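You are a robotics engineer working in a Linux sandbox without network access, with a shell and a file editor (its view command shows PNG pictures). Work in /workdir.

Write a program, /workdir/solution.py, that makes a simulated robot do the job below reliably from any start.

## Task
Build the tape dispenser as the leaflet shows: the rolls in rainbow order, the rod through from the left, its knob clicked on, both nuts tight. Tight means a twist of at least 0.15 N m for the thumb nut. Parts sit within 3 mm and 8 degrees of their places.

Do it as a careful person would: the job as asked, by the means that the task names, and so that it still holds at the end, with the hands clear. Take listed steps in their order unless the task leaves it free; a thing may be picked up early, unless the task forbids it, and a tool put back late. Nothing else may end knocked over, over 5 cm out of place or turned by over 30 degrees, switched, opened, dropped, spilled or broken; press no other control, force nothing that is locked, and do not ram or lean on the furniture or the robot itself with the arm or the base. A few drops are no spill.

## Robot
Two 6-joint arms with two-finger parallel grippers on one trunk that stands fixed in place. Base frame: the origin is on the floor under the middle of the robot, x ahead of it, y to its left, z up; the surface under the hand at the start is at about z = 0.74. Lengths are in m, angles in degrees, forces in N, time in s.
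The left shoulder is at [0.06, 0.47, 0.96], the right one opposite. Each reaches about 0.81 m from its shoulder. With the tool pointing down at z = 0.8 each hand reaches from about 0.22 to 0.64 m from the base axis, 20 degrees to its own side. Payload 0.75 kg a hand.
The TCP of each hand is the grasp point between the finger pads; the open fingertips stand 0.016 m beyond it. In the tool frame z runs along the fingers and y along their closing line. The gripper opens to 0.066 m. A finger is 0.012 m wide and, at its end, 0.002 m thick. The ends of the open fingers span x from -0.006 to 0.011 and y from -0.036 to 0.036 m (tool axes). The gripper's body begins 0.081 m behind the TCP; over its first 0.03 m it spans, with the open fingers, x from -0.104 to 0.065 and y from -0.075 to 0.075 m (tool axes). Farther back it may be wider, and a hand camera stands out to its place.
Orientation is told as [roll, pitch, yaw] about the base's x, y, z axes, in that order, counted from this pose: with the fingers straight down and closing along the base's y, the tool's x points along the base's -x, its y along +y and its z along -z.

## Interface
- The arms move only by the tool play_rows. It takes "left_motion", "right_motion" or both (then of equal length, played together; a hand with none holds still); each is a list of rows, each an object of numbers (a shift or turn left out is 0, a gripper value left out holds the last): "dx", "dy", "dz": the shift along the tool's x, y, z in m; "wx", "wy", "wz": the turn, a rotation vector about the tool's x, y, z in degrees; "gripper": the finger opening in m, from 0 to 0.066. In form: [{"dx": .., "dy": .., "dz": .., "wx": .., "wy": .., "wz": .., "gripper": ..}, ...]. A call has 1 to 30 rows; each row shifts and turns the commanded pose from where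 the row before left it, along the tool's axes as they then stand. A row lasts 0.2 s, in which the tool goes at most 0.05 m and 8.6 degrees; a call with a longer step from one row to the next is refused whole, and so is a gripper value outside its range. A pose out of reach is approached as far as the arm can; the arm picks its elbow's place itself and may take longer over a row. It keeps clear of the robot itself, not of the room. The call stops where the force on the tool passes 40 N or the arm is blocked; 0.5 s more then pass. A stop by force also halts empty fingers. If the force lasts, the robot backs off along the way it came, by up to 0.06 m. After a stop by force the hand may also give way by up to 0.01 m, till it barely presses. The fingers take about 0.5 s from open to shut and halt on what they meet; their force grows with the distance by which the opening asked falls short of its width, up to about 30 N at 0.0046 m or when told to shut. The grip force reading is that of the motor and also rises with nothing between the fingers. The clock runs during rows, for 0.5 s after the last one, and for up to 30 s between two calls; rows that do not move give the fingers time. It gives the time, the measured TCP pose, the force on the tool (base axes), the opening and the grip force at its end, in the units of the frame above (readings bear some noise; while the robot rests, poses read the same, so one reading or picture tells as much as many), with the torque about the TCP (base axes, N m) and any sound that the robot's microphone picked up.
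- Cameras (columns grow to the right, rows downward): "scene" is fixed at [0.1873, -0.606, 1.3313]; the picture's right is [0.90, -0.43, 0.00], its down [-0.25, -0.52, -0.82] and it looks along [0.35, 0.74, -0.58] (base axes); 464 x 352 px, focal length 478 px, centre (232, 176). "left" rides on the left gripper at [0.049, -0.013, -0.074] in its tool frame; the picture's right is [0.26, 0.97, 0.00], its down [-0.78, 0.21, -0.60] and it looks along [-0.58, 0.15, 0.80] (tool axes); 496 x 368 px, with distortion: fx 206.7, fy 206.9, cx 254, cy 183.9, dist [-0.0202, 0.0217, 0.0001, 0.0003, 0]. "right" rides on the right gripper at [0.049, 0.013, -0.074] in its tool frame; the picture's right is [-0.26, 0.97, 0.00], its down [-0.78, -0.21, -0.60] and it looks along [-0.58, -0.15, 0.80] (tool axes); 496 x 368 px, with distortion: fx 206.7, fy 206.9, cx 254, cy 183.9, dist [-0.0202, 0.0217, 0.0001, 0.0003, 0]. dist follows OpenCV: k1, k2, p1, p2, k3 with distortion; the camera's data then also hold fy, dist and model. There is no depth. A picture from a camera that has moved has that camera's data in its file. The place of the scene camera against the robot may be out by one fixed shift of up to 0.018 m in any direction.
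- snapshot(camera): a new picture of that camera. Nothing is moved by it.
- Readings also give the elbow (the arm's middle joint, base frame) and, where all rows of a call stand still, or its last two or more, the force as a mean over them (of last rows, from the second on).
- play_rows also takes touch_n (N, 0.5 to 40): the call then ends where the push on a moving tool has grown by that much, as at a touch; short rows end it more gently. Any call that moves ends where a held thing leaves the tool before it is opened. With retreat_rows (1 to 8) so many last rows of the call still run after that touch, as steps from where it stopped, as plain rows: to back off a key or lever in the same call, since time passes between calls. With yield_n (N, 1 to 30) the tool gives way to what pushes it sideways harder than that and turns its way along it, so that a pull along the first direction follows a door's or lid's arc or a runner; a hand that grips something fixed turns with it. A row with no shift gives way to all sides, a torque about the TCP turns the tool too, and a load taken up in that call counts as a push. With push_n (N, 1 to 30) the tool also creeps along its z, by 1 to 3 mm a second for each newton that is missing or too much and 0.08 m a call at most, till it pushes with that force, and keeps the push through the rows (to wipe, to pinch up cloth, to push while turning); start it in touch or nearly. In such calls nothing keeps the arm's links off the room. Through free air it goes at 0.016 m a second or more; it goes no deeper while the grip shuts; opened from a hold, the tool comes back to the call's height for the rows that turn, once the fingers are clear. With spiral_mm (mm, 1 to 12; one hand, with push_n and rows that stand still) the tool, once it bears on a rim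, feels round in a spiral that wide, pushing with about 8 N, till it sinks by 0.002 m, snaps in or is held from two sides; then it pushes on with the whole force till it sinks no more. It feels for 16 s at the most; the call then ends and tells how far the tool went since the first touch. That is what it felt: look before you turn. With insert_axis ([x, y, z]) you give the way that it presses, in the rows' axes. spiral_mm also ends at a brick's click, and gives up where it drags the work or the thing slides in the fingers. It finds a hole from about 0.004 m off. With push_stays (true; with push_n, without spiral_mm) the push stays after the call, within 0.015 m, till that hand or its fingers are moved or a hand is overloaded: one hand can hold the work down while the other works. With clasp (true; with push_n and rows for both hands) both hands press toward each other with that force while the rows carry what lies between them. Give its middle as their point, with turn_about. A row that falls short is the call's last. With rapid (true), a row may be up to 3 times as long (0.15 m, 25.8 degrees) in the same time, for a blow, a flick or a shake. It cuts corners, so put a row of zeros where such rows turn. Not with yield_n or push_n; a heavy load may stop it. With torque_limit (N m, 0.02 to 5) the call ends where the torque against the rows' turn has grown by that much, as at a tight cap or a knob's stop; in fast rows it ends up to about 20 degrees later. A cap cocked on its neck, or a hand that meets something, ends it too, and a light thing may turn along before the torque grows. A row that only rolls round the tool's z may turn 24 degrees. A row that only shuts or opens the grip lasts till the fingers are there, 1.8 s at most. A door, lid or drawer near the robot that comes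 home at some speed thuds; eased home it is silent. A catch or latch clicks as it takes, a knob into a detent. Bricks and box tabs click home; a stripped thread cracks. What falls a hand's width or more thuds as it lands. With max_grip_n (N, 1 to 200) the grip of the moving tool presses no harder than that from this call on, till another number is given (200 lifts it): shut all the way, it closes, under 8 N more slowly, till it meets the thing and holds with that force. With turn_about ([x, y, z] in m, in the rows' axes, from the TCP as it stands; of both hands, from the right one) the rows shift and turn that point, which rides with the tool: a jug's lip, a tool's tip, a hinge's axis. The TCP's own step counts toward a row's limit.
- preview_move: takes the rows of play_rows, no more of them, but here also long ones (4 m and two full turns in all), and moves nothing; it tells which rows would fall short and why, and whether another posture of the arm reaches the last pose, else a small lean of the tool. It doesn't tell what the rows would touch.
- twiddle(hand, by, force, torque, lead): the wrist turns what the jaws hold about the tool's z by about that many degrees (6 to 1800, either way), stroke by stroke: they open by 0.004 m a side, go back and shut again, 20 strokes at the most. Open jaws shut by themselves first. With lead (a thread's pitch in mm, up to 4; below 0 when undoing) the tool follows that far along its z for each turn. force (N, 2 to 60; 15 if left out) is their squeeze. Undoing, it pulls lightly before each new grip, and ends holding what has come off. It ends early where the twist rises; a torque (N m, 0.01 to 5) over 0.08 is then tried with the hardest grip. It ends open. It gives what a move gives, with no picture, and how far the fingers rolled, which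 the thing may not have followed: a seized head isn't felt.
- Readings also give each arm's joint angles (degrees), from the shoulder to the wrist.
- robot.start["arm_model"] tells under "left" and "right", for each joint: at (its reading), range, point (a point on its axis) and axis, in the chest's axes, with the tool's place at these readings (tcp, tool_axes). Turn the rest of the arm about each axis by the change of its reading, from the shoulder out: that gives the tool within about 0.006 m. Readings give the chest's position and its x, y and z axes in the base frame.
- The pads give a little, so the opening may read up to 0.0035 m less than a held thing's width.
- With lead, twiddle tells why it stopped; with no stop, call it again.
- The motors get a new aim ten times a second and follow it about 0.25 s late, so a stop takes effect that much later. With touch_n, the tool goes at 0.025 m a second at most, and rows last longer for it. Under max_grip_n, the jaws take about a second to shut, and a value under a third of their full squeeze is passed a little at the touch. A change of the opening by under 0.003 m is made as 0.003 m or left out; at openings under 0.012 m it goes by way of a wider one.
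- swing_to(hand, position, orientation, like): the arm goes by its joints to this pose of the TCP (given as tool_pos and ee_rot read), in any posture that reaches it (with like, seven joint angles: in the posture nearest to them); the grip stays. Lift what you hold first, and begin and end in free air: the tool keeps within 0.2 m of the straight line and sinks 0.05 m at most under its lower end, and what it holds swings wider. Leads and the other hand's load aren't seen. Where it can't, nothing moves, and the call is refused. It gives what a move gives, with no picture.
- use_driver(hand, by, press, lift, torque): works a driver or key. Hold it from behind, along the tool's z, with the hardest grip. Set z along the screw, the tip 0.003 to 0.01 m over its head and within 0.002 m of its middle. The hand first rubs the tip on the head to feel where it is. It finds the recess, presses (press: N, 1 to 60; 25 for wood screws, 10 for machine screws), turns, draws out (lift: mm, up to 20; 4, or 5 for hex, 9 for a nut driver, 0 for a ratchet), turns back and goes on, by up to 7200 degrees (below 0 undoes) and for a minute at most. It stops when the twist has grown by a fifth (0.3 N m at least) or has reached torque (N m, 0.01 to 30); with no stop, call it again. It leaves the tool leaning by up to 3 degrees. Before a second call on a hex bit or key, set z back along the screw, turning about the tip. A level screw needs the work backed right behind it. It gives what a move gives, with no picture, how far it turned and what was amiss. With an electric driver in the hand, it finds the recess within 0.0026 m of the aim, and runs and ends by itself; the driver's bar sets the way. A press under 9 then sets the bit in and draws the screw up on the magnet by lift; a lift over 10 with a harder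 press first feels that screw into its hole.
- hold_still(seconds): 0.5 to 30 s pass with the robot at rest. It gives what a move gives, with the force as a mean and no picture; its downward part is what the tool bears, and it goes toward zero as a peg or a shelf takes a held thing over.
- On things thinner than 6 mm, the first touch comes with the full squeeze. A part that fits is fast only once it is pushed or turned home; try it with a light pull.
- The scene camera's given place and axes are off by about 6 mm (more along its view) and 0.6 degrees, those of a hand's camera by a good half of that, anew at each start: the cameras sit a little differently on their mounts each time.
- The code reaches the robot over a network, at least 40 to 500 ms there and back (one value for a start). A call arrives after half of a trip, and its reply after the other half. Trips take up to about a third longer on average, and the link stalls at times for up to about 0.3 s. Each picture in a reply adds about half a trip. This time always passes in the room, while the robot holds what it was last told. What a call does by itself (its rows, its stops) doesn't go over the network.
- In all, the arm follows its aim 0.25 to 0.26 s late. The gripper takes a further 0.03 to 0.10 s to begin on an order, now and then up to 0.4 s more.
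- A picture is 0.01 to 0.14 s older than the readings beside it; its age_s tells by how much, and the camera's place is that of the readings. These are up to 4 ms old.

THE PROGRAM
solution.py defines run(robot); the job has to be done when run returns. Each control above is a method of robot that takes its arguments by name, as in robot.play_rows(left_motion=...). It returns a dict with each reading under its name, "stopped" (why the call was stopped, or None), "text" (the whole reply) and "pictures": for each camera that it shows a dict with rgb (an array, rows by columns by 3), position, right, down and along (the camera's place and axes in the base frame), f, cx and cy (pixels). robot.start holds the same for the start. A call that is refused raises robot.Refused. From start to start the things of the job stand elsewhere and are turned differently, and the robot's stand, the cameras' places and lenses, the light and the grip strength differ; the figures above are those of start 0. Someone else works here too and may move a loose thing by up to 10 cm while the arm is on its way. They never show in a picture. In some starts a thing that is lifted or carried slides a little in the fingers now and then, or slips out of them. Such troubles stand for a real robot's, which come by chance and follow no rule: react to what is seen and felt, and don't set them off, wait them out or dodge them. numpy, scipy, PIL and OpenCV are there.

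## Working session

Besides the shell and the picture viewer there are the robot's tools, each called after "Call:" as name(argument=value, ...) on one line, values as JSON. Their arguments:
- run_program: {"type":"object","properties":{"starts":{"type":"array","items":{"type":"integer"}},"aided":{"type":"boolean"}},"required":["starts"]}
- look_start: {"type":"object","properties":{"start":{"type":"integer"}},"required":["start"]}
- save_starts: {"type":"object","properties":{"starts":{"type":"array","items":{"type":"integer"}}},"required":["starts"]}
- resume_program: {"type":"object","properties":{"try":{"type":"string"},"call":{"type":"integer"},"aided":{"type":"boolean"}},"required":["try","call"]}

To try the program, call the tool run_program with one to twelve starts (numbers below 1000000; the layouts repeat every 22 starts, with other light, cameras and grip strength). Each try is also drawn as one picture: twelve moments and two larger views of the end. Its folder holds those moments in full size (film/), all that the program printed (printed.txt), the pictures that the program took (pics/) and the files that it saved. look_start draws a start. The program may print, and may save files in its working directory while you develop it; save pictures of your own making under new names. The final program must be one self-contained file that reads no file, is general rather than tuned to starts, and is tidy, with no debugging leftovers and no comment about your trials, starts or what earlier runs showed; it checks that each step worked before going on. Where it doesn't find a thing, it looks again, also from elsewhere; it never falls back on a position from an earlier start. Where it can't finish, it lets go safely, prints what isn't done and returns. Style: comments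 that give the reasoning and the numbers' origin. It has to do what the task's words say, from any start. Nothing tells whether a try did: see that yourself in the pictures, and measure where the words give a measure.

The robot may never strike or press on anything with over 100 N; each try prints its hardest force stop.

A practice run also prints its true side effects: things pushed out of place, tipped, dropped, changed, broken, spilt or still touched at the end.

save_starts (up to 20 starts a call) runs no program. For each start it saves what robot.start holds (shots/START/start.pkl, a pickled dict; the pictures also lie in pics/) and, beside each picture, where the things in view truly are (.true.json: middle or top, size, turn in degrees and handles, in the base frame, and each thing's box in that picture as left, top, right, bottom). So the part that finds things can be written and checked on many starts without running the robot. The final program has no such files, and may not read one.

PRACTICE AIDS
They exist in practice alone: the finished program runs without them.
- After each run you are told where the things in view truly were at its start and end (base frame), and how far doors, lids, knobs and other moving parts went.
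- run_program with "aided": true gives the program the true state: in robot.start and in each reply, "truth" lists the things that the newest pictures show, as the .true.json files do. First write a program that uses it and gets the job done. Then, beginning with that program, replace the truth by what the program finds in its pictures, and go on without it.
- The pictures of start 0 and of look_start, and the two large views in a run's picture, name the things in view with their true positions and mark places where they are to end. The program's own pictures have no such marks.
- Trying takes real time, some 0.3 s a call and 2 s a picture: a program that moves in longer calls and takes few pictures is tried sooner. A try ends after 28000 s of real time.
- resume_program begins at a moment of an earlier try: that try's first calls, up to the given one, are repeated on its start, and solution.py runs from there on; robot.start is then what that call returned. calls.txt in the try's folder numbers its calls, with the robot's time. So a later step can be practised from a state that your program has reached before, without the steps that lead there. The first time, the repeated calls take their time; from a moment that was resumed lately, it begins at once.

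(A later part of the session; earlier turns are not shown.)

```bash
cd /workdir && cat src/55_handle.py src/60_job.py
```

```text
# ---------------------------------------------------------------------------- looking, taking and putting

PARK = np.array([5.0, -25, 120, 0, 80, 0])
# Where the left hand looks from, 0.18 m up; the right one mirrors it. Each is x, y, the lean away
# from the shoulder, the lean sideways and the roll. The varied wrist postures tell the joints' errors apart.
SURVEY = [(0.55, 0.1, 20, 0, -135), (0.4, 0.1, 40, 0, -135), (0.3, 0.1, -15, 0, -45), (0.3, 0.3, 20, -25, -45),
          (0.4, 0.3, -15, -25, 0), (0.5, 0.3, -15, 25, 90), (0.5, 0.4, 0, 0, 90), (0.55, 0.0, 40, 0, 135),
          (0.55, 0.2, 20, 25, 135), (0.4, 0.2, 40, 25, 135)]


def above(tool):
    """A tool pose raised till the fingertips clear everything of the kit."""
    return mm(z=max(35, 78 - ((tool @ TIPS)[2, 3] - TABLE) / MM)) @ tool


class Worker(Rig):
    """What is done alike for all parts."""

    def __init__(self, robot):
        super().__init__(robot)
        self.planner = Planner(self.world)
        self.surveys = 0

    def go(self, arm, path, speed=150.0, **options):
        return self.follow({arm: self.pace(arm, path, speed)}, **options)

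    def travel(self, arm, goal, ask=True):
        """Go round everything to a tool pose; the other arm is asked to make way if it is free."""
        rival = self.planner.other(arm)
        for _ in range(4):
            path = self.planner.route(arm, goal)
            crowded = self.planner.room(arm, arm.joints_for(goal[None]), arm.width, self.world.things,
                                        rival.solids(rival.joints, rival.width)) < 1
            if (path is None or crowded) and ask and not self.world.load(rival):
                self.park(rival, ask=False)
                path = self.planner.route(arm, goal)
            if path is None:
                raise Trouble(f"the {arm.name} hand finds no clear way")
            if not self.go(arm, path, 100 if self.world.load(arm) else 150)["stopped"]:
                return
        raise Trouble(f"the {arm.name} arm is stopped again and again")

    def park(self, arm, ask=True):
        if np.abs(arm.joints - PARK).max() > 4:
            self.travel(arm, arm.pose_at(PARK), ask)

    def survey(self):
        """Look over the whole table with both hands, each time from a little elsewhere, and take stock."""
        left, pictures = self.arms[0], []
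        for arm in self.arms:
            self.park(arm)
        for arm in self.arms:
            load = self.world.load(arm)
            if load and load.kind in LONG:
                continue
            if not load:
                self.grip(arm, WIDE)
            for x, y, lean, side, roll in SURVEY:
                bearing = np.degrees(np.arctan2(y - left.shoulder[1], x - left.shoulder[0]))
                tool = (shift((x, y - 0.015 * (self.surveys % 3), TABLE + 0.18)) @ turn(Z, bearing) @ turn(Y, -lean)
                        @ turn(X, side) @ TOOL_DOWN @ turn(Z, roll * (1 - 0.3 * (self.surveys % 2))))
                self.go(arm, np.linspace(arm.joints, left.inverse(tool), 60), 170)
                pictures.append(self.snapshot(arm))
            self.go(arm, np.linspace(arm.joints, PARK, 60), 170)
        if not self.world.things:
            self.world.tie(pictures)
        Search(self.world, pictures).take_stock()
        self.surveys += 1

    def look(self, arms, *things):
        """Measure where some things are, with the cameras as they stand."""
        things, pictures = [thing for thing in things if thing], [self.snapshot(arm) for arm in arms]
        for thing in things:
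            if Search(self.world, pictures).track(thing) is False:
                raise Trouble(f"the {thing.name} is not seen where it was expected")
        trace_look(self, pictures, things)

    def watch(self, arm, targets, tools=()):
        """Bring the other hand to where it sees the target points, clear of this one here and in the given poses.

        Returns the hands whose cameras can be used.
        """
        observer = self.planner.other(arm)
        if self.world.load(observer):
            return [arm]
        rival = [solid for joints in (arm.joints, *map(arm.joints_for, tools)) for solid in arm.solids(joints, arm.width)]
        own = unit(targets.mean(0) - (arm.pose @ arm.mount)[:3, 3])
        for view in self.planner.viewpoints(observer, targets, rival, unlike=[own])[:5]:
            path = self.planner.route(observer, view)
            if path is not None and not self.go(observer, path)["stopped"]:
                return self.arms
        self.park(observer, ask=False)
        return [arm]

    def take(self, arm, thing, tool, width):
        """Close a hand on a thing, with a look from just above it first."""
        grasp = inv(thing.pose) @ tool
        self.travel(arm, above(tool))
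        for _ in range(3):
            self.look([arm], thing.parent, thing)
            tools, planned = combine(thing.pose, SYMMETRY[thing.kind], grasp), tool
            tool = tools[angle_between(tools, tool).argmin()]
            if norm(tool[:3, 3] - planned[:3, 3]) < 6 * MM:
                break
            self.glide(arm, above(tool))
        self.descend(arm, thing, tool, width)
        self.close(arm, thing, tool, width)

    def descend(self, arm, thing, tool, width):
        """Bring the jaws round a thing; they are lined up just before they pass its top."""
        top = carry(thing.pose, thing.shape.hulls[0].corners)[:, 2].max()
        gate = mm(z=np.clip((top - (tool @ TIPS)[2, 3]) / MM + 8, 8, 20)) @ tool
        self.glide(arm, gate, width=width + PLAY)
        self.settle(arm, gate, TIPS, spread((2, 1.5, 3), 2))
        self.glide(arm, tool, 30, free=False)
        self.settle(arm, tool, TIPS, spread((1.2, 0.8, 1.2), 1.2), 5)

    def close(self, arm, thing, tool, width):
        # The jaws draw the thing to their middle and square it up; along them it stays as it lay.
        miss = twist_of(inv(arm.pose @ TIPS) @ tool @ TIPS)
        self.grip(arm, 0)
        trace("   grip", thing.name, f1(miss / spread(1, 1)), "width %.1f of %.0f" % (arm.width / MM, width / MM))
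        if not max(width - 5 * MM, EMPTY) < arm.width < width + 3 * MM:
            self.let_go(arm, width + PLAY)
            raise Trouble(f"the jaws did not close on the {thing.name} as they should")
        local = TIPS @ screw(miss * (1, 0, 1, 0, 1, 0)) @ inv(tool @ TIPS) @ thing.pose
        self.world.set(thing, arm.pose @ local, ANYHOW / 50, arm)

    def let_go(self, arm, width):
        """Open just enough to be free, rise, and only then open wide."""
        self.grip(arm, width)
        self.glide(arm, above(arm.pose), 50, free=False)
        self.grip(arm, WIDE)

    def release(self, thing, seat, eyes):
        """Let go of a thing in its seat, and see where it has come to rest."""
        arm = thing.parent
        self.world.set(thing, seat.pose, ANYHOW / 50, seat.carrier)
        self.let_go(arm, arm.width + 6 * MM)
        self.look(eyes, seat.carrier, thing)
        trace("   rests", thing.name, f1(tw(inv(seat.pose) @ thing.pose)))

    def present(self, thing, seat, offset, spots):
        """Carry a thing to an offset from its seat, and see both there from two sides. Returns the hands that see."""
        arm = thing.parent
        cost, _, turned = self.planner.setting(thing, [seat])
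        if cost >= UNABLE:
            raise Trouble(f"the {thing.name} cannot be put in place as it is held")
        self.world.set(thing, thing.pose @ turned, ANYHOW / 50, arm)
        self.travel(arm, seat.pose @ offset @ inv(thing.local))
        eyes = self.watch(arm, carry(seat.pose, np.array(spots) * MM), [seat.pose @ inv(thing.local)])
        self.look(eyes, seat.carrier, thing)
        return eyes

    def move(self, thing, pose, speed=40.0, **options):
        self.glide(thing.parent, pose @ inv(thing.local), speed, **options)

    def line_up(self, thing, pose, point, limits, rounds=8):
        return self.settle(thing.parent, pose @ inv(thing.local), thing.local @ point, limits, rounds)

    def feed(self, thing, seat, before, after, point, limits, eyes, slides=False, tries=15):
        """Bring a point of a held thing from before an opening into it; both poses count from the seat.

        A move scatters by about as much as the parts have play, and the forces are lost in the arm's
        friction. So it tries gently, tells from the way gone whether it is in, and else backs off and
        tries again. slides says that the carrier may be pushed along instead, which only a look shows.
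        """
        way = (after @ point - before @ point)[:3, 3]
        aim = np.zeros(3)
        for attempt in range(tries):
            self.move(thing, seat.pose @ shift(aim) @ before, free=False)
            if attempt % 3 == slides:
                self.look(eyes, seat.carrier, thing)
            self.line_up(thing, seat.pose @ shift(aim) @ before, point, limits)
            start = (inv(seat.pose) @ thing.pose @ point - after @ point)[:3, 3]
            self.move(thing, shift(seat.pose[:3, :3] @ unit(way) * (-start @ unit(way))) @ thing.pose, 12, free=False)
            if slides:
                self.look(eyes, seat.carrier)
            miss = (inv(seat.pose) @ thing.pose @ point - after @ point)[:3, 3]
            trace("   feed", attempt, "aim", f1(aim / MM), "start", f1(start / MM), "miss", f1(miss / MM), f1(thing.parent.force))
            if miss @ unit(way) > -2.2 * MM:
                return
            # The pictures may be out by as much as the play, too, so later tries spread round the aim.
            aim = np.cross(unit(way), np.cross(self.world.random.normal(size=3) * limits[:3], unit(way))) * min(attempt / 3, 1.5)
        self.move(thing, seat.pose @ before, free=False)
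        raise Trouble(f"the {thing.name} does not go in")
# ---------------------------------------------------------------------------- the job

ORDER = ["roll", "divider", "end plate", "rod", "knob", "bar", "nut"]  # as in the leaflet


class Job(Worker):
    """The steps of the leaflet."""

    def __init__(self, robot):
        super().__init__(robot)
        self.base = self.world.kit[0]
        self.station = None

    def place_base(self):
        """Slide the base to where both hands can work on it, held by the web between two pockets."""
        grasps = GRASPS["base"]
        for _ in range(6):
            way = Station(self.planner).best_way(self.station)
            self.station = way[-1]
            if Seat(None, self.station).has(self.base, 16, 8):
                return
            # A grip is good for as far along the way as its arm can follow.
            options = []
            for arm, grasp in itertools.product(self.arms, grasps.poses):
                tools = way[::3] @ grasp
                costs = self.planner.price(arm, tools, grasps.widths[0] + PLAY, lean_cost(tools), but=[self.base])
                costs[1:] += UNABLE * (np.abs(np.diff(arm.joints_for(tools), axis=0)).max(1) > 60)
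                count = np.cumprod(costs < 12).sum()
                if count > 3:
                    options.append((costs[:count].max() - count, arm, grasp, way[:3 * count]))
            if not options:
                raise Trouble("no hand can slide the base")
            _, arm, grasp, leg = min(options, key=lambda option: option[0])
            trace("slide", arm.name, len(leg), len(way))
            self.park(self.planner.other(arm))
            self.take(arm, self.base, self.base.pose @ grasp, grasps.widths[0])
            self.go(arm, np.vstack([arm.joints, arm.joints_for(leg @ inv(self.base.local))]), 50, free=False)
            self.line_up(self.base, leg[-1], EYE, spread(4, 3), 3)
            level = shift(np.r_[self.base.pose[:2, 3], TABLE]) @ turn(Z, np.degrees(np.arctan2(*self.base.pose[1::-1, 0])))
            self.release(self.base, Seat(None, level), [arm])
        raise Trouble("the base does not get to its place")

    def lay(self, thing, seat):
        """Put a thing down on the table."""
        up = inv(seat.pose) @ mm(z=50) @ seat.pose
        eyes = self.present(thing, seat, up, [(0, 0, 0), up[:3, 3] / MM])
        self.move(thing, mm(z=8) @ seat.pose)
        self.line_up(thing, mm(z=8) @ seat.pose, EYE, spread(1.5, 2))
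        self.move(thing, seat.pose, 15, free=False)
        self.release(thing, seat, eyes)

    def seat_roll(self, roll, seat):
        """A roll sinks 5 mm into its pocket, which is 2 mm wider than it."""
        eyes = self.present(roll, seat, mm(z=48), [(0, 0, -15), (0, 0, 20), (0, 0, 48)])
        self.feed(roll, seat, mm(z=9), mm(z=-0.5), mm(z=-18), spread((0.6, 1.5, 2), (20, 2, 1.5)), eyes)
        self.release(roll, seat, eyes)

    def seat_plate(self, plate, seat):
        """A slot has 0.8 mm of play both ways, so one corner goes in first and then finds the slot's end.

        It is the corner farther from the shoulder, as the arm drifts that way when it meets something.
        """
        side = np.sign((inv(seat.pose)[:3, :3] @ (seat.pose[:3, 3] - plate.parent.shoulder))[1])
        corner = mm(0, 25 * side, PLATE_FOOT)

        def dipped(depth, inset, tilt):
            return mm(0, -inset * side, 11 - depth) @ corner @ turn(X, -side * tilt) @ inv(corner)

        eyes = self.present(plate, seat, mm(z=52), [(0, -22, -15), (0, 22, -15), (0, -15, 30), (0, 15, 30)])
        limits = spread((0.4, 1.5, 1.2), (2, 1.5, 0.7))
        self.line_up(plate, seat.pose @ mm(z=52), corner, 4 * limits)
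        for _ in range(4):
            self.feed(plate, seat, dipped(-2.5, 4, 7), dipped(4, 4, 7), corner, limits, eyes)
            path = np.vstack([blend(*pair, np.linspace(0, 1, 10)) for pair in itertools.pairwise(
                [inv(seat.pose) @ plate.pose, dipped(3, -1, 7), dipped(4, -1, 1), dipped(8, -0.5, 0)])])
            self.go(plate.parent, plate.parent.joints_for(seat.pose @ path @ inv(plate.local)), 15, free=False)
            trace("   plate", f1(tw(inv(seat.pose) @ plate.pose)))
            self.look(eyes, seat.carrier, plate)
            trace("   plate", f1(tw(inv(seat.pose) @ plate.pose)))
            if (inv(seat.pose) @ plate.pose @ mm(0, -25 * side, PLATE_FOOT))[2, 3] < (PLATE_FOOT + 9) * MM:
                return self.release(plate, seat, eyes)
        self.move(plate, seat.pose @ dipped(-3, 0, 0), free=False)
        raise Trouble(f"the {plate.name} stays on the rim of its slot")

    def put(self, thing, seat):
        if seat.carrier is None:
            return self.lay(thing, seat)
        {"roll": self.seat_roll, "divider": self.seat_plate, "end plate": self.seat_plate}[thing.kind](thing, seat)

    def open_seats(self, kind):
        """The seats on the base that still lack their part of this kind, and the parts that are not in place."""
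        seats, things = [], self.world.all(kind)
        for number, local in enumerate(SEATS[kind, "base"]):
            seat = Seat(self.base, local)
            there = [thing for thing in things if thing.parent is self.base and seat.has(thing) and thing.number in (None, number)]
            if there:
                things.remove(there[0])
            else:
                seats.append(seat)
        return seats, things

    def fetch(self, kind, seats, things):
        """Bring one part to its seat, or at least to where it can be taken better."""
        if not things:
            raise Trouble(f"a {kind} is nowhere to be seen")
        if kind == "roll":
            # A roll whose pocket holds another one has to wait for that to go.
            free = [roll for roll in things if not any(
                Seat(self.base, SEATS[kind, "base"][roll.number]).has(other, 15, 181) for other in things if other is not roll)]
            thing = min(free, key=lambda roll: (roll.parent is not self.base) + min(take[0].min() for take in self.planner.takes(roll).values()) / UNABLE)
            seat = Seat(self.base, SEATS[kind, "base"][thing.number])
        else:
            thing, seat = self.planner.pairing(things, seats)
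        for _ in range(4):
            cost, arm, tool, width, place = self.planner.transfer(thing, seat)
            trace("fetch", thing.name, arm.name, "%.1f" % cost, "lean %.0f" % tilt_of(tool), "to", place.carrier and place.carrier.name, f1(place.local[:3, 3] / MM))
            if cost >= UNABLE:
                raise Trouble(f"no hand can bring the {thing.name} to its place")
            self.take(arm, thing, tool, width)
            self.glide(arm, mm(z=15) @ above(arm.pose), 40, free=False)
            self.put(thing, place)
            if place is seat:
                return

    def step(self):
        """Do the first thing that is not done. False if there is none."""
        for kind in ORDER:
            seats, things = self.open_seats(kind)
            if seats:
                self.fetch(kind, seats, things)
                return True
        return False
```

```bash
cd /workdir && cat src/00_head.py src/10_shapes.py 
```

```text
"""Build the paper tape dispenser of the leaflet.

Lengths are in m and angles in degrees, except inside 6-vectors ("twists": a shift, then a
rotation vector in radians). Shapes are drawn in mm. Poses are 4x4 matrices, often stacked.
"""
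import itertools
from functools import cached_property

import cv2
import numpy as np
from scipy.linalg import block_diag
from scipy.ndimage import gaussian_filter1d
from scipy.optimize import linear_sum_assignment
from scipy.sparse import csgraph, csr_matrix
from scipy.spatial import ConvexHull, KDTree
from scipy.spatial.transform import Rotation

cv2.setNumThreads(1)

MM = 0.001
DEG = np.pi / 180
TABLE = 0.74
X, Y, Z = np.eye(3)
EYE = np.eye(4)
TOOL_DOWN = np.diag([-1.0, 1.0, -1.0, 1.0])


class Trouble(Exception):
    """A step did not work out; the message says what was seen or felt."""


# ---------------------------------------------------------------------------- poses

def screw(twist):
    """The pose, or stack of poses, that a twist stands for."""
    twist = np.asarray(twist, float)
    pose = np.tile(EYE, twist.shape[:-1] + (1, 1))
    turned = Rotation.from_rotvec(twist[..., 3:].reshape(-1, 3)).as_matrix()
    pose[..., :3, :3] = turned.reshape(twist.shape[:-1] + (3, 3))
    pose[..., :3, 3] = twist[..., :3]
    return pose


def twist_of(pose):
    return np.r_[pose[:3, 3], Rotation.from_matrix(pose[:3, :3]).as_rotvec()]


def turn(axis, degrees):
    x, y, z = axis
    cross = np.array([(0, -z, y, 0), (z, 0, -x, 0), (-y, x, 0, 0), (0, 0, 0, 0)])
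    angle = np.radians(np.asarray(degrees, float))[..., None, None]
    return EYE + np.sin(angle) * cross + (1 - np.cos(angle)) * (cross @ cross)


def shift(offset):
    offset = np.asarray(offset, float)
    pose = np.tile(EYE, offset.shape[:-1] + (1, 1))
    pose[..., :3, 3] = offset
    return pose


def mm(x=0.0, y=0.0, z=0.0):
    return shift(np.stack(np.broadcast_arrays(x, y, z), -1) * MM)


def inv(pose):
    return np.linalg.inv(pose)


def carry(pose, points):
    """Points as a pose, or each of a stack of poses, moves them."""
    return points @ np.swapaxes(pose[..., :3, :3], -1, -2) + pose[..., None, :3, 3]


def norm(vectors):
    return np.linalg.norm(vectors, axis=-1)


def unit(vectors):
    return vectors / np.maximum(norm(vectors), 1e-12)[..., None]


def dot(a, b):
    return np.einsum("...i,...i->...", a, b)


def angle_between(a, b):
    """The angle of the turn that leads from pose a to pose b."""
    trace = np.einsum("...ij,...ij->...", a[..., :3, :3], b[..., :3, :3])
    return np.degrees(np.arccos(np.clip((trace - 1) / 2, -1, 1)))


def adjoint(pose):
    """Maps a small twist in a pose's own axes to the same motion in the outer frame."""
    out = block_diag(pose[:3, :3], pose[:3, :3])
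    out[:3, 3:] = np.cross(pose[:3, 3], pose[:3, :3].T).T
    return out


def spread(millimetres, degrees):
    """Standard deviations of a twist; each argument is one number or three."""
    return np.r_[np.ones(3) * millimetres * MM, np.ones(3) * degrees * DEG]


def combine(*stacks):
    """All products that take one pose from each stack."""
    out = EYE[None]
    for stack in stacks:
        out = (out[:, None] @ np.reshape(stack, (1, -1, 4, 4))).reshape(-1, 4, 4)
    return out


def blend(a, b, shares):
    """Poses on the straight way from pose a to pose b."""
    return a @ screw(np.multiply.outer(shares, twist_of(inv(a) @ b)))
# ---------------------------------------------------------------------------- shapes

class Hull:
    """A convex solid, as planes (for distances and sight lines) and as points on its edges."""

    def __init__(self, corners, spacing=5.0):
        corners = np.asarray(corners, float) * MM
        hull = ConvexHull(corners)
        self.planes = np.unique(hull.equations.round(6), axis=0).astype(np.float32)
        self.corners = corners[hull.vertices]
        self.centre = (corners.min(0) + corners.max(0)) / 2
        self.radius = norm(corners - self.centre).max()
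        points = [self.corners]
        for face, neighbours in enumerate(hull.neighbors):
            for k, other in enumerate(neighbours):
                if other > face and hull.equations[face, :3] @ hull.equations[other, :3] < 0.999:
                    a, b = corners[np.delete(hull.simplices[face], k)]
                    points.append(np.linspace(a, b, int(norm(b - a) / (spacing * MM)) + 2)[1:-1])
        self.points = np.vstack(points).astype(np.float32)

    def distance(self, points):
        """A lower bound of the distance, exact over the faces; below 0 inside."""
        flat = points.reshape(-1, 3).astype(np.float32)
        return (self.planes[:, :3] @ flat.T + self.planes[:, 3:]).max(0).reshape(points.shape[:-1])

    def gap(self, other, between):
        """Distance to another solid in each of a stack of poses, counted from this one; below 0 if they overlap."""
        return np.minimum(self.distance(carry(between, other.points)).min(1),
                          other.distance(carry(inv(between), self.points)).min(1))

    def parted(self, other, between):
        """A quick lower bound of the gap: how far the other's corners all lie beyond one face."""
        return (carry(between, other.corners) @ self.planes[:, :3].T + self.planes[:, 3]).min(1).max(1)

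    def blocks(self, eye, points, grow):
        """Which sight lines from the eye to the points pass through the solid, grown by so much."""
        outside = (self.planes[:, :3] @ eye + self.planes[:, 3] - grow)[:, None]
        rate = self.planes[:, :3] @ (points - eye).T
        crossing = -outside / np.where(rate == 0, 1e-12, rate)
        enter = np.where(rate < 0, crossing, 0).max(0)
        leave = np.where(rate >= 0, crossing, 1).min(0)
        return enter < leave


def block(xs, ys, zs):
    return list(itertools.product(xs, ys, zs))


def rectangle(x, y, width, depth):
    return np.array([(-1, -1), (1, -1), (1, 1), (-1, 1)]) * (width / 2, depth / 2) + (x, y)


def arc(x, y, radius, angles):
    return np.c_[x + radius * np.cos(np.radians(angles)), y + radius * np.sin(np.radians(angles))]


def circle(radius, x=0.0, y=0.0, sides=20):
    """A polygon whose sides touch the circle, as edges are sampled in the middle of a side."""
    return arc(x, y, radius / np.cos(np.pi / sides), (np.arange(sides) + 0.5) * 360 / sides)


class Shape:
    """Convex solids, and samples of the edges that a camera sees on them.

    An edge sample is a row of: place (3), tangent (3), the normals of the two faces that meet
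    there (3 + 3), the radius if it is the outline of a round side (else 0), and 1 if it is the rim
    of a recess, which is darker than the face around it.
    """

    def __init__(self, step=5.0):
        self.hulls = []
        self.edges = np.zeros((0, 14))
        self.step = step

    def line(self, a, b, first, second, frame, radius=0.0, dark=0):
        a, b = np.asarray(a, float), np.asarray(b, float)
        count = max(1, round(norm(b - a) / self.step))
        places = carry(frame, (a + np.outer((np.arange(count) + 0.5) / count, b - a)) * MM)
        rest = np.r_[(np.array([unit(b - a), first, second]) @ frame[:3, :3].T).ravel(), radius * MM, dark]
        self.edges = np.vstack([self.edges, np.c_[places, np.tile(rest, (count, 1))]])

    def solid(self, corners, frame=EYE, spacing=5.0):
        self.hulls.append(Hull(carry(frame, np.array(corners, float) * MM) / MM, spacing))
        return self

    def rim(self, outline, z, up, frame=EYE, inner=False, dark=0):
        """The edge around a face at height z that looks up (+1) or down (-1), or around a hole in it."""
        for a, b in zip(outline, np.roll(outline, -1, 0)):
            side = up * Z if inner else unit(np.cross(np.r_[b - a, 0], Z))
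            self.line(np.r_[a, z], np.r_[b, z], up * Z, side, frame, dark=dark)
        return self

    def prism(self, outline, low, high, frame=EYE):
        self.rim(outline, low, -1, frame).rim(outline, high, 1, frame)
        sides = unit(np.cross(np.c_[np.roll(outline, -1, 0) - outline, np.zeros(len(outline))], Z))
        for corner, before, after in zip(outline, np.roll(sides, 1, 0), sides):
            if before @ after < 0.5:
                self.line(np.r_[corner, low], np.r_[corner, high], before, after, frame)
        return self.solid([(*corner, z) for corner in outline for z in (low, high)], frame)

    def cylinder(self, radius, low, high, frame=EYE, bore=0.0):
        for z, up in ((low, -1), (high, 1)):
            self.rim(circle(radius, sides=int(np.clip(radius * 1.5, 8, 24))), z, up, frame)
            if bore:
                self.rim(circle(bore, sides=int(np.clip(bore * 1.5, 8, 24))), z, up, frame, inner=True)
            self.line(low * Z, high * Z, 0 * Z, 0 * Z, frame, radius=up * radius)
        return self.solid([(*corner, z) for corner in circle(radius * 0.99, sides=12) for z in (low, high)], frame)

    def inset(self, millimetres):
        """Points of the solids' edges, drawn inward by so much along each axis."""
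        return np.vstack([hull.points + np.sign(millimetres) * np.clip(hull.centre - hull.points, *np.multiply((-MM, MM), abs(millimetres)))
                          for hull in self.hulls])

    def facing(self, eye, rows=slice(None)):
        """Places and tangents of the edge samples, and which of them face an eye (or each of a stack)."""
        edges = self.edges[rows]
        tangent, radius = edges[:, 3:6], edges[:, 12:13]
        sight = eye[..., None, :] - edges[:, :3]
        seen = np.maximum(dot(sight, edges[:, 6:9]), dot(sight, edges[:, 9:12])) > 0.1 * norm(sight)
        places = edges[:, :3] + 0 * sight
        rounded = radius[:, 0] != 0
        if rounded.any():
            across = np.cross(tangent[rounded], sight[..., rounded, :])
            lean = np.clip(radius[rounded] / norm(across)[..., None], -1, 1)
            across = unit(across)
            places[..., rounded, :] += radius[rounded] * (
                np.sqrt(1 - lean ** 2) * across + lean * np.cross(across, tangent[rounded]))
        return places, tangent, seen | rounded


# The kit, measured in pictures. The base's x runs from the leaflet's left to its right and its
# studs are at the front (-y). Plates, rolls, rod and knob all have the rod's axis as their own x.
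ALONG_X = turn(unit(X + Y + Z), 120)  # a prism's x, y, z become y, z, x
BASE_TOP, AXIS_Y, AXIS_Z, ROLL_Z = 16.0, 24.0, 33.0, 31.0
SLOTS = [-80.5, -52.0, -26.0, 0.0, 26.0, 52.0, 80.5]
POCKETS = [-65.0, -39.0, -13.0, 13.0, 39.0, 65.0]
STUDS, STUD_Y, COLLAR_TOP, STUD_TOP = [-70.0, 70.0], -42.0, 28.0, 54.0
PLATE_FOOT = -28.0  # from the hole down to a plate's lower edge
RACK_SLOTS = [-93.0, -62.0, -31.0, 0.0, 31.0, 62.0, 93.0]
RACK_POCKETS = [-102.0, -68.0, -34.0, 0.0, 34.0, 68.0, 102.0]
RAINBOW = ["red", "orange", "yellow", "green", "blue", "violet"]


def slotted(shape, places, y):
    for k, x in enumerate(places):
        shape.rim(rectangle(x, y, 9.7 if k in (0, 6) else 4.7, 50.8), BASE_TOP, 1, inner=True, dark=1)
    return shape


def base_shape():
    shape = slotted(Shape(6).prism(rectangle(0, 0, 190, 120), 0, BASE_TOP), SLOTS, AXIS_Y)
    for x in POCKETS:
        shape.rim(rectangle(x, AXIS_Y, 16.9, 28.1), BASE_TOP, 1, inner=True, dark=1)
    for x in STUDS:
        shape.cylinder(7, BASE_TOP, COLLAR_TOP, mm(x, STUD_Y)).cylinder(2.8, COLLAR_TOP, STUD_TOP, mm(x, STUD_Y))
    return shape


def plate_shape(thickness, height, rounding):
    top = PLATE_FOOT + height - rounding
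    outline = np.vstack([[(-25, PLATE_FOOT), (25, PLATE_FOOT)],
                         arc(25 - rounding, top, rounding, np.linspace(0, 90, 6)),
                         arc(rounding - 25, top, rounding, np.linspace(90, 180, 6))])
    shape = Shape(4).prism(outline, -thickness / 2, thickness / 2, ALONG_X)
    for side in (-1, 1):
        shape.rim(circle(6.9, sides=12), side * thickness / 2, side, ALONG_X, inner=True)
    return shape


def roll_rack_shape():
    shape = Shape(6).prism(rectangle(0, 0, 240, 50), 0, 14)
    for x in RACK_POCKETS[1:-1]:  # one end has the knob's pocket, so both are left out
        shape.rim(rectangle(x, 0, 18, 28), 14, 1, inner=True, dark=1)
    return shape


def rest_shape():
    shape = Shape(6).prism(rectangle(0, 0, 200, 75), 0, 4)
    for x in (-45, 55):
        shape.prism(rectangle(x, 0, 10, 75), 4, 16).solid(block((x - 5, x + 5), (14, 34.5), (16, 21)))
    return shape


def bar_shape():
    shape = Shape(5).prism(rectangle(0, 0, 170, 18), -6, 6)
    for x, side in itertools.product(STUDS, (-1, 1)):
        shape.rim(circle(3.5, x, sides=8), 6 * side, side, inner=True)
    return shape


SHAPES = {
    "base": base_shape(),
    "plate rack": slotted(Shape(6).prism(rectangle(0, 0, 220, 66), 0, BASE_TOP), RACK_SLOTS, 0),
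    "roll rack": roll_rack_shape(),
    "rest": rest_shape(),
    "roll": Shape(4).cylinder(20.8, -7.5, 7.5, ALONG_X, bore=15.6),
    "divider": plate_shape(4, 54, 15),
    "end plate": plate_shape(9, 62, 15),
    "rod": Shape(5).cylinder(10.6, -100.6, -81.2, ALONG_X).cylinder(6, -81.2, 98, ALONG_X),
    "knob": Shape(3).cylinder(10.8, -9.7, 9.7, ALONG_X).rim(circle(6.3, sides=12), -9.7, -1, ALONG_X, inner=True),
    "bar": bar_shape(),
    "nut": Shape(3).cylinder(12.1, -2.3, 7.5, bore=2.6).cylinder(7.5, -7.5, -2.3),
}

# The hand in its tool frame, from the robot's description and its own pictures. A finger is drawn
# from its inner tip outward; its inner face leans away by 5 degrees, so flat things are held at the tip.
FINGERTIP = 16.3
WIDE = 0.066
PAD_X = 2.5  # the middle of the fingertip is this far beside the TCP


def finger_shape(side):
    return (Shape()
            .solid(np.array(block((-2.5, 7.5), (0, 2), [FINGERTIP]) + block((-17, 19), (5.5, 21), [-38])) * (1, side, 1), spacing=3)
            .solid(np.array(block((-17, 20), (5.5, 27), [-38]) + block((-23, 28), (7, 30), (-47, -81))) * (1, side, 1), spacing=10))


def palm_shape(side):
    return (Shape()
            .solid(block((-32, 32), (-75, 75), (-81, -112)), spacing=15)  # the fingers' rail
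            .solid(block((30, 66), (-5 * side, 31 * side), (-66, -108)), spacing=15)  # the camera
            .solid(block((-106, -30), (-25, 25), (-81, -155)), spacing=15)  # the bracket opposite
            .solid(block((-34, 34), (-34, 34), (-112, -230)), spacing=25))


FINGERS = {side: finger_shape(side) for side in (-1, 1)}
FOREARM = Shape().solid(block((-35, 35), (-45, 45), (-310, 20)), spacing=30)

# The beam that carries the arms stands over the table's near edge. This is its upper front edge,
# with 8 mm added, as the robot holds its arms that far off it.
BEAM_X, BEAM_Z = 185.0, 842.0
BEAM = Shape().solid(block((-100, BEAM_X), (-380, 380), (700, BEAM_Z)), spacing=10)
```

```bash
cd /workdir && cat src/15_kinds.py src/40_plan.py
```

```text
# ---------------------------------------------------------------------------- how things lie and are held

CARRIERS = ["base", "plate rack", "roll rack", "rest"]
LONG = CARRIERS + ["rod", "bar"]
PLATES = ["divider", "end plate"]
KIT = CARRIERS + 2 * ["end plate"] + 5 * ["divider"] + 6 * ["roll"] + ["knob", "rod", "bar", "nut", "nut"]

FLIPS = turn(Z, (0, 180))
SPINS = np.arange(0, 360, 10)
PINCH = FLIPS @ TOOL_DOWN @ mm(-PAD_X, 0, -FINGERTIP)  # from above, fingertips at the origin, closing along y
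ON_END = turn(Y, (90, -90))

# Turns that leave a thing as it was.
SYMMETRY = {"base": EYE, "plate rack": FLIPS, "roll rack": FLIPS, "rest": EYE,
            "roll": combine(FLIPS, turn(X, SPINS)), "divider": FLIPS, "end plate": FLIPS,
            "rod": turn(X, SPINS), "knob": turn(X, SPINS), "bar": combine(FLIPS, turn(X, (0, 180))), "nut": turn(Z, SPINS)}

# The ways in which a thing can rest on a level surface through the origin.
RESTS = {"base": [EYE], "plate rack": [EYE], "roll rack": [EYE], "rest": [EYE],
         "roll": [mm(z=7.5) @ ON_END[0], mm(z=21)],
         "divider": [mm(z=2) @ ON_END[0], mm(z=-PLATE_FOOT), mm(z=25) @ turn(X, 90)],
         "end plate": [mm(z=4.5) @ ON_END[0], mm(z=-PLATE_FOOT), mm(z=25) @ turn(X, 90)],
         "rod": [mm(z=8.8) @ turn(Y, 1.6)],
         "knob": [*(mm(z=10) @ ON_END), mm(z=11)],
         "bar": [mm(z=6), mm(z=9) @ turn(X, 90)],
         "nut": [mm(z=7.5), mm(z=12.3) @ ON_END[0], mm(z=7.5) @ turn(X, 180)]}

# How far a thing is expected to move between two looks.
ON_TABLE = np.diag(spread((4, 4, 0.02), (0.01, 0.01, 3)))
ANYHOW = np.diag(spread(3, 6))
IN_HAND = np.diag(spread((1.5, 0.7, 1.5), (2, 3, 1)))  # about the fingertips, in the tool's axes
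TIPS = mm(PAD_X, 0, FINGERTIP - 3)


def play_of(thing):
    if isinstance(thing.parent, Arm):
        return adjoint(inv(thing.local) @ TIPS) @ IN_HAND
    return ON_TABLE if thing.kind in CARRIERS else ANYHOW / 2


# Where each kind of part can sit on the base or a rack.
SEATS = {("divider", "base"): mm(SLOTS[1:-1], AXIS_Y, AXIS_Z), ("divider", "plate rack"): mm(RACK_SLOTS[1:-1], 0, AXIS_Z),
         ("end plate", "base"): mm(SLOTS[::6], AXIS_Y, AXIS_Z), ("end plate", "plate rack"): mm(RACK_SLOTS[::6], 0, AXIS_Z),
         ("roll", "base"): mm(POCKETS, AXIS_Y, ROLL_Z), ("roll", "roll rack"): mm(RACK_POCKETS, 0, 28.8),
         ("rod", "base"): mm([-4], AXIS_Y, AXIS_Z), ("rod", "rest"): mm(0, 24.5, 22) @ FLIPS,
         ("knob", "base"): mm([95], AXIS_Y, AXIS_Z), ("knob", "roll rack"): FLIPS @ mm(102, 0, 21),
         ("bar", "base"): mm([0], STUD_Y, 34), ("bar", "rest"): mm([0], -22, 22),
         ("nut", "base"): mm(STUDS, STUD_Y, 47.5)}
ROD_OUT = -192.0  # so far (mm) from its seat, the rod's tip is 10 mm short of the first plate


class Seat:
    """A place for a thing: on a carrier (the base or a rack), or on the table if that is None."""

    def __init__(self, carrier, local):
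        self.carrier, self.local = carrier, local

    @property
    def pose(self):
        return self.carrier.pose @ self.local if self.carrier else self.local

    def has(self, thing, millimetres=2.8, degrees=7.5):
        """Whether a thing sits here; the task allows 3 mm and 8 degrees."""
        return bool(norm(thing.pose[:3, 3] - self.pose[:3, 3]) < millimetres * MM
                    and skew(thing.kind, thing.pose, self.pose) < degrees)


def skew(kind, a, b):
    """The angle between two poses of a thing, its symmetry aside."""
    if kind in ("roll", "rod", "knob", "nut"):
        cosine = (inv(a) @ b).diagonal()[2 if kind == "nut" else 0]
        return np.degrees(np.arccos(np.clip(abs(cosine) if kind == "roll" else cosine, -1, 1)))
    return angle_between(combine(a, SYMMETRY[kind]), b).min()


def free_seats(world, kind):
    seats = [Seat(carrier, local) for carrier in world.things for local in SEATS.get((kind, carrier.kind), ())]
    return [seat for seat in seats if not any(seat.has(other, 8, 181) for other in world.all(kind, "knob"))]


class Grasps:
    """Ways to hold one kind of thing: tool poses in its axes, its width there, and the cost of fitting it so held."""

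    def __init__(self):
        self.poses, self.widths, self.costs = np.zeros((0, 4, 4)), np.zeros(0), np.zeros(0)

    def add(self, frame, leans, beyond, width, cost=0.0):
        """Close along a frame's y, the hand leaning toward its x, with the fingertips some mm beyond its origin."""
        poses = combine(frame, turn(Y, leans), mm(z=-beyond), PINCH)
        self.poses = np.r_[self.poses, poses]
        self.widths = np.r_[self.widths, np.full(len(poses), width * MM)]
        self.costs = np.r_[self.costs, np.full(len(poses), cost)]
        return self


FACES = turn(Z, 90)
LEANS = np.arange(-50, 51, 10)
UNABLE = 1000.0  # the cost of what cannot be done
# A leaning fingertip meets a round side 2 mm past its widest, so it must reach at least that far.
# The rod's head and the knob end next to an end plate, so there the hand has to lean outward.
GRASPS = {
    "base": Grasps().add(mm((-13, 13), AXIS_Y - 3, BASE_TOP) @ FACES, (-20, 0, 20), 4.5, 35),
    "roll": Grasps().add(mm(z=11) @ FACES, 0, 0, 15).add(EYE, (0, 20, 35, 45, 55, 70, 90), 3.5, 42, 0.3),
    "divider": Grasps().add(mm(z=20) @ FACES, LEANS, 0, 4).add(EYE, (-90, -50, -40, 40, 50, 90), 0, 50, 4),
    "end plate": Grasps().add(mm(z=23) @ FACES, LEANS, 0, 9).add(EYE, (-90, -50, -40, 40, 50, 90), 1, 50, 4),
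    "rod": Grasps().add(mm(-93), LEANS[:5], 4, 22).add(mm((-65, -15, 30)), LEANS, 4, 12, UNABLE),
    "knob": Grasps().add(mm(2), (15, 30, 45, 55), 3.5, 22).add(EYE, (-90, -70, -45, -20, 0, 70, 90), 3.5, 22, UNABLE),
    "bar": (Grasps().add(EYE, LEANS[5:], 2.5, 18).add(mm(45), LEANS, 2.5, 18, 1)
            .add(combine(mm((0, 45)), turn(X, (-12, 12))), LEANS, 2.5, 18, 3)),
    "nut": Grasps().add(mm(z=2.5), np.arange(0, 181, 15), 3, 24),
}
# ---------------------------------------------------------------------------- planning

# The joints' ranges, less a margin. A straighter elbow reads its own friction as a force stop,
# and near a straight wrist the two rolling joints would have to race.
LOWEST = np.array([-60, -70, 36, -150, 10, -168])
HIGHEST = np.array([120, 67.5, 165, 150, 121, 168])
STEEPEST = 58.0  # the hand's body meets the table if the tool leans farther
PLAY = 9 * MM    # the jaws open this much wider than what they are to take
DETOUR = 5.0     # the cost of putting a thing down on the way to take it anew


def gaps(solids, obstacles, enough):
    """Least distance, up to enough, from each of a stack of placings of some solids to the obstacles."""
    least = np.full(len(solids[0][1]), enough)
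    others = [(hull, inv(pose), carry(pose, hull.centre[None])[0]) for shape, pose in obstacles for hull in shape.hulls]
    for shape, poses in solids:
        for hull in shape.hulls:
            centres = carry(poses, hull.centre[None])
            apart = norm(centres - np.reshape([each[2] for each in others], (-1, 3))) - [each[0].radius for each in others]
            for k in np.flatnonzero(apart.min(0) < hull.radius + enough):
                other, back, _ = others[k]
                near = np.flatnonzero((apart[:, k] < hull.radius + least) & (least > 0))
                near = near[other.parted(hull, back @ poses[near]) < least[near]]
                near = near[hull.parted(other, inv(back @ poses[near])) < least[near]]
                if len(near):
                    least[near] = np.minimum(least[near], other.gap(hull, back @ poses[near]))
    return least


def tilt_of(tools):
    return np.degrees(np.arccos(np.clip(-tools[..., 2, 2], -1, 1)))


def stretch_cost(shoulder, elbow):
    return np.where((elbow < LOWEST[2]) | (shoulder > HIGHEST[1]), UNABLE, (np.maximum(72 - elbow, 0) / 20) ** 2)


def posture_cost(joints):
    wrist = (np.maximum(30 - joints[..., 4], 0) / 15) ** 2 + (joints[..., 3] / 110) ** 2 + (joints[..., 5] / 250) ** 2
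    outside = ((joints < LOWEST) | (joints > HIGHEST)).any(-1)
    return stretch_cost(joints[..., 1], joints[..., 2]) + wrist + UNABLE * outside


def lean_cost(tools):
    # Jaws that do not close level press the thing on its support, and the lower finger soon meets that.
    return (tilt_of(tools) / 55) ** 2 + (tools[..., 2, 1] / 0.45) ** 2


def holds(kind, pose):
    """All tool poses from above that hold a thing lying so, with the number of each one's grasp and a cost for leaning."""
    tools = combine(pose, SYMMETRY[kind], GRASPS[kind].poses)
    rows = np.flatnonzero((tilt_of(tools) < STEEPEST) & (np.abs(tools[:, 2, 1]) < 0.6))
    return tools[rows], rows % len(GRASPS[kind].poses), lean_cost(tools[rows])


def released(kind, seat):
    """Where a thing is let go: plates slide the last bit, which leaves the fingers room beside the rolls."""
    return mm(z=4 if kind in PLATES else 0.5) @ seat.pose


def least_by(numbers, costs, count):
    """The least cost (last axis) for each number below count."""
    return np.stack([costs[..., numbers == k].min(-1, initial=UNABLE) for k in range(count)], -1)


class Planner:
    """Chooses grasps, ways and places to look from. It moves nothing."""

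    def __init__(self, world):
        self.world = world
        self.arms = world.arms

    def other(self, arm):
        return self.arms[arm is self.arms[0]]

    def standing(self, but=()):
        """Solids of the things that no hand holds, but for some and what rides on them."""
        return [(thing.shape, thing.pose) for thing in self.world.things
                if not {thing, thing.parent} & {*but, *self.arms}]

    def room(self, arm, joints, width, but=(), rival=(), loaded=False):
        """The room around a hand for each row of joints, in mm as they count for a finger, up to 10.

        The hand's body swings farther and is known less well, so it needs more. The robot itself
        keeps its arms apart, so the rival's solids need the most.
        """
        solids, obstacles = arm.solids(joints, width), self.standing(but) + [(BEAM, EYE)]
        fine = solids[:2] + [(thing.shape, solids[2][1] @ thing.local)
                             for thing in self.world.things if loaded and thing.parent is arm]
        rooms = [gaps(fine, obstacles, 10 * MM), gaps(solids[2:], obstacles, 25 * MM) / 2.5]
        if rival:
            rooms.append((gaps(fine + solids[2:], rival, 45 * MM) - 15 * MM) / 3)
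        for group, floor, share in ((fine, TABLE - 6 * MM, 1), (solids[2:], TABLE, 0.4)):
            points = np.hstack([carry(poses, hull.points[::3]) for shape, poses in group for hull in shape.hulls])
            rooms.append((points[..., 2].min(1) - floor) * share)
            # The clutter's heights are upper bounds, so reaching into them is costly but not ruled out.
            above = (points[..., 2] - self.world.clutter.height(points)).min(1)
            rooms.append(np.interp(above, (-0.04, 0, 0.012), (1.2 * MM, 4 * MM, 10 * MM)))
        return np.min(rooms, 0) / MM

    def price(self, arm, tools, widths, costs=0.0, **around):
        """The cost of putting the tool in each pose with its fingers so wide."""
        joints = arm.joints_for(tools)
        costs = costs + posture_cost(joints)
        able = np.flatnonzero(costs < UNABLE)
        if len(able):
            room = self.room(arm, joints[able], np.broadcast_to(widths, costs.shape)[able], **around)
            costs[able] += np.where(room < 0.3, UNABLE, (np.maximum(6 - room, 0) / 2.2) ** 2)
        return costs

    def handling(self, arm, thing, pose, play, wanted=None):
        """For each grasp: the cost of the best tool pose on a thing lying so, and that pose. play is the opening to spare."""
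        grasps = GRASPS[thing.kind]
        tools, numbers, costs = holds(thing.kind, pose)
        if wanted is not None:
            costs[~wanted[numbers]] = UNABLE
        costs = self.price(arm, tools, grasps.widths[numbers] + play, costs, but=[thing])
        best = np.tile(EYE, (len(grasps.poses), 1, 1))
        for row in np.argsort(-costs):
            best[numbers[row]] = tools[row]
        return least_by(numbers, costs, len(grasps.poses)), best

    def rough(self, arm, kind, local, carriers):
        """The same from reach alone, for a thing that rides on each of a stack of level carriers."""
        tools, numbers, costs = holds(kind, local)
        wrists = carry(inv(arm.root) @ carriers, tools[:, :3, 3] - HAND * tools[:, :3, 2])
        costs = costs + stretch_cost(*arm.reach(wrists)[1:])
        # How far the low parts of the hand reach back toward the beam depends on the carrier's heading alone.
        hand = np.hstack([carry(tools, np.vstack([hull.corners for hull in arm.palm.hulls])),
                          carry(tools, mm(0, (-40, 40), -45)[:, :3, 3])])
        headings, which = np.unique(carriers[:, 0, :3], axis=0, return_inverse=True)
        back = np.where(hand[..., 2:] + carriers[0, 2, 3] < BEAM_Z * MM, hand @ headings.T, np.inf).min(1).T[which]
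        costs = costs + UNABLE * (carriers[:, :1, 3] + back < (BEAM_X + 10) * MM)
        return least_by(numbers, costs, len(GRASPS[kind].poses))

    def takes(self, thing):
        return {arm: self.handling(arm, thing, thing.pose, PLAY) for arm in self.arms}

    def puts(self, thing, seat):
        """For each arm that may fill a seat on the base, the cost of doing so with each grasp."""
        puts = {}
        for arm in self.arms:
            puts[arm] = self.handling(arm, thing, released(thing.kind, seat), PLAY / 3)[0] + GRASPS[thing.kind].costs
            if thing.kind == "rod":
                puts[arm] += self.handling(arm, thing, seat.pose @ mm(ROD_OUT), 0)[0]
            if thing.kind == "knob":  # the other hand has to back the rod
                rod = self.world.all("rod")[0]
                puts[arm] += (self.handling(self.other(arm), rod, rod.pose, PLAY)[0] + GRASPS["rod"].costs).min()
        return puts

    def pairing(self, things, seats):
        """Which of some like parts goes to which seat next.

        The hardest pair comes first, while there are still free seats in which to hand it over.
        """
        takes, puts = [self.takes(thing) for thing in things], [self.puts(things[0], seat) for seat in seats]
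        costs = np.array([[min(min((take[arm][0] + put[arm]).min() for arm in put),
                               2 * DETOUR + min(take[arm][0].min() for arm in put) + min(each.min() for each in put.values()))
                           for put in puts] for take in takes])
        row, column = max(zip(*linear_sum_assignment(costs)), key=lambda pair: costs[pair] * (costs[pair] < UNABLE))
        return things[row], seats[column]

    def transfer(self, thing, seat):
        """The next carry of a thing toward its seat.

        Returns the whole cost, the arm, the tool's pose on the thing, its width there, and where to put it.
        """
        grasps, takes, puts = GRASPS[thing.kind], self.takes(thing), self.puts(thing, seat)

        def cheapest(onward, place):
            arm = min(onward, key=lambda arm: (takes[arm][0] + onward[arm]).min())
            costs = takes[arm][0] + onward[arm]
            return costs.min(), arm, takes[arm][1][costs.argmin()], grasps.widths[costs.argmin()], place

        best = cheapest(puts, seat)
        if best[0] < min(take[0].min() for take in takes.values()) + min(put.min() for put in puts.values()) + DETOUR + 1:
            return best
        places, guesses = self.stopovers(thing), []
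        for place in places:
            there = {arm: self.rough(arm, thing.kind, place.pose, EYE[None])[0] for arm in self.arms}
            guesses.append(min((takes[arm][0] + there[arm]).min() for arm in takes)
                           + min((there[arm] + puts[arm]).min() for arm in puts) + DETOUR)
        for k in np.argsort(guesses)[:12]:
            if guesses[k] < min(best[0] - 1, UNABLE):
                pose = places[k].pose
                later = min((self.handling(arm, thing, pose, PLAY, puts[arm] < UNABLE)[0] + puts[arm]).min() for arm in puts)
                first = {arm: self.handling(arm, thing, pose, PLAY / 3, takes[arm][0] < UNABLE)[0] + later + DETOUR
                         for arm in takes}
                best = min(best, cheapest(first, places[k]), key=lambda option: option[0])
        return best

    def setting(self, thing, places):
        """The cheapest of some places for a thing as it is held: the cost, the place, and the turn of its symmetry."""
        arm, turns = thing.parent, combine(SYMMETRY[thing.kind])
        tools = combine([released(thing.kind, place) for place in places], inv(thing.local @ turns))
        costs = self.price(arm, tools, arm.width + PLAY / 3, lean_cost(tools), but=[thing])
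        return costs.min(), places[costs.argmin() // len(turns)], turns[costs.argmin() % len(turns)]

    def stopovers(self, thing):
        """Where a thing can wait for another grasp: plates and rolls in free seats, all but plates on the mat."""
        seats = free_seats(self.world, thing.kind) if thing.kind in PLATES + ["roll"] else []
        if thing.kind in PLATES:
            return seats
        rests = RESTS[thing.kind][:1 if thing.kind == "roll" else None]
        poses = self.free_spots(thing, rests, np.arange(0, 360, 360 if thing.kind == "roll" else 20))
        return seats + [Seat(None, pose) for pose in self.world.random.permutation(poses)[:400]]

    def free_spots(self, thing, rests, yaws, margin=0.025):
        """Poses for a thing on the bare mat, with a margin to everything else."""
        x, y = np.mgrid[0.24:0.62:0.03, -0.3:0.3:0.03].reshape(2, -1)
        poses = combine(shift(np.c_[x, y, 0 * x + TABLE]), turn(Z, yaws), rests)
        outline = np.vstack([hull.points[::4] for hull in thing.shape.hulls[:2]])
        poses = poses[self.world.clutter.distance(carry(poses, outline)).min(1) > margin]
        return poses[gaps([(thing.shape, poses)], self.standing([thing]), margin) >= margin] if len(poses) else poses

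    def route(self, arm, goal):
        """Joints along a way to the goal that keeps clear of everything, as low as it can be; or None."""
        rival = self.other(arm).solids(self.other(arm).joints, self.other(arm).width)
        ends = np.array([arm.joints, arm.joints_for(goal)])
        for height in (0, 0.09, 0.13, 0.18, 0.24, 0.32):
            over = np.array([arm.pose, goal])
            over[:, 2, 3] = np.maximum(over[:, 2, 3], TABLE + height)
            turning = np.clip(arm.joints_for(over), np.minimum(LOWEST, ends), np.maximum(HIGHEST, ends))
            stops = [ends[0], *turning, ends[1]]
            path = np.vstack([np.linspace(a, b, int(np.abs((b - a) / (1, 1, 1, 3, 3, 5)).max()) + 2)
                              for a, b in zip(stops, stops[1:])])
            room = self.room(arm, path, arm.width, rival=rival, loaded=True)
            places = arm.pose_at(path)[:, :3, 3]
            # Near a tight start or goal the way may be as tight as they are.
            need = np.min([room[end] - 1 + norm(places - places[end]) / MM / 8 for end in (0, -1)], 0)
            if (room >= np.minimum(need, 9.5)).all():
                return path
        return None

    def viewpoints(self, arm, targets, rival, distance=0.15, unlike=()):
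        """Tool poses, best first, from which a hand's camera sees the target points.

        They keep clear of the rival's solids, and differ in direction from the given sight lines.
        """
        centre = targets.mean(0)
        ahead = np.degrees(np.arctan2(*(centre - arm.shoulder)[1::-1]))
        tools = combine(shift(centre), turn(Z, ahead + np.array([-35, 0, 35])), turn(Y, (0, -25, -50)), TOOL_DOWN,
                        turn(Z, np.arange(0, 360, 30)))
        # This sight line passes just beyond the open fingertips, where they hide nothing.
        sight = arm.mount[:3, :3] @ unit(Z - 0.25 * Y)
        reaches = distance * np.array([1, 1.3, 1.8])
        tools = combine(tools, shift(-arm.mount[:3, 3] - np.outer(reaches, sight)))
        joints, eyes = arm.joints_for(tools), (tools @ arm.mount)[:, :3, 3]
        costs = 3 * np.log(norm(eyes - centre) / distance) + np.abs(joints - arm.joints).sum(1) / 400
        for line in unlike:
            costs += 3 * np.maximum(unit(centre - eyes) @ line, 0) ** 4
        near = [thing for thing in self.world.things if norm(thing.pose[:3, 3] - centre) < 12 * MM]
        for target in targets:
            hidden = np.zeros(len(tools), bool)
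            for shape, pose in [*rival, *self.standing(near), (BEAM, EYE)]:
                for hull in shape.hulls:
                    hidden |= hull.blocks(carry(inv(pose), target[None])[0], carry(inv(pose), eyes), -1 * MM)
            costs += hidden * 6 / len(targets)
        first = np.argsort(costs + posture_cost(joints))[:120]
        costs = self.price(arm, tools[first], WIDE, costs[first], rival=rival)
        order = np.argsort(costs)
        return tools[first[order[costs[order] < 12]]]
```

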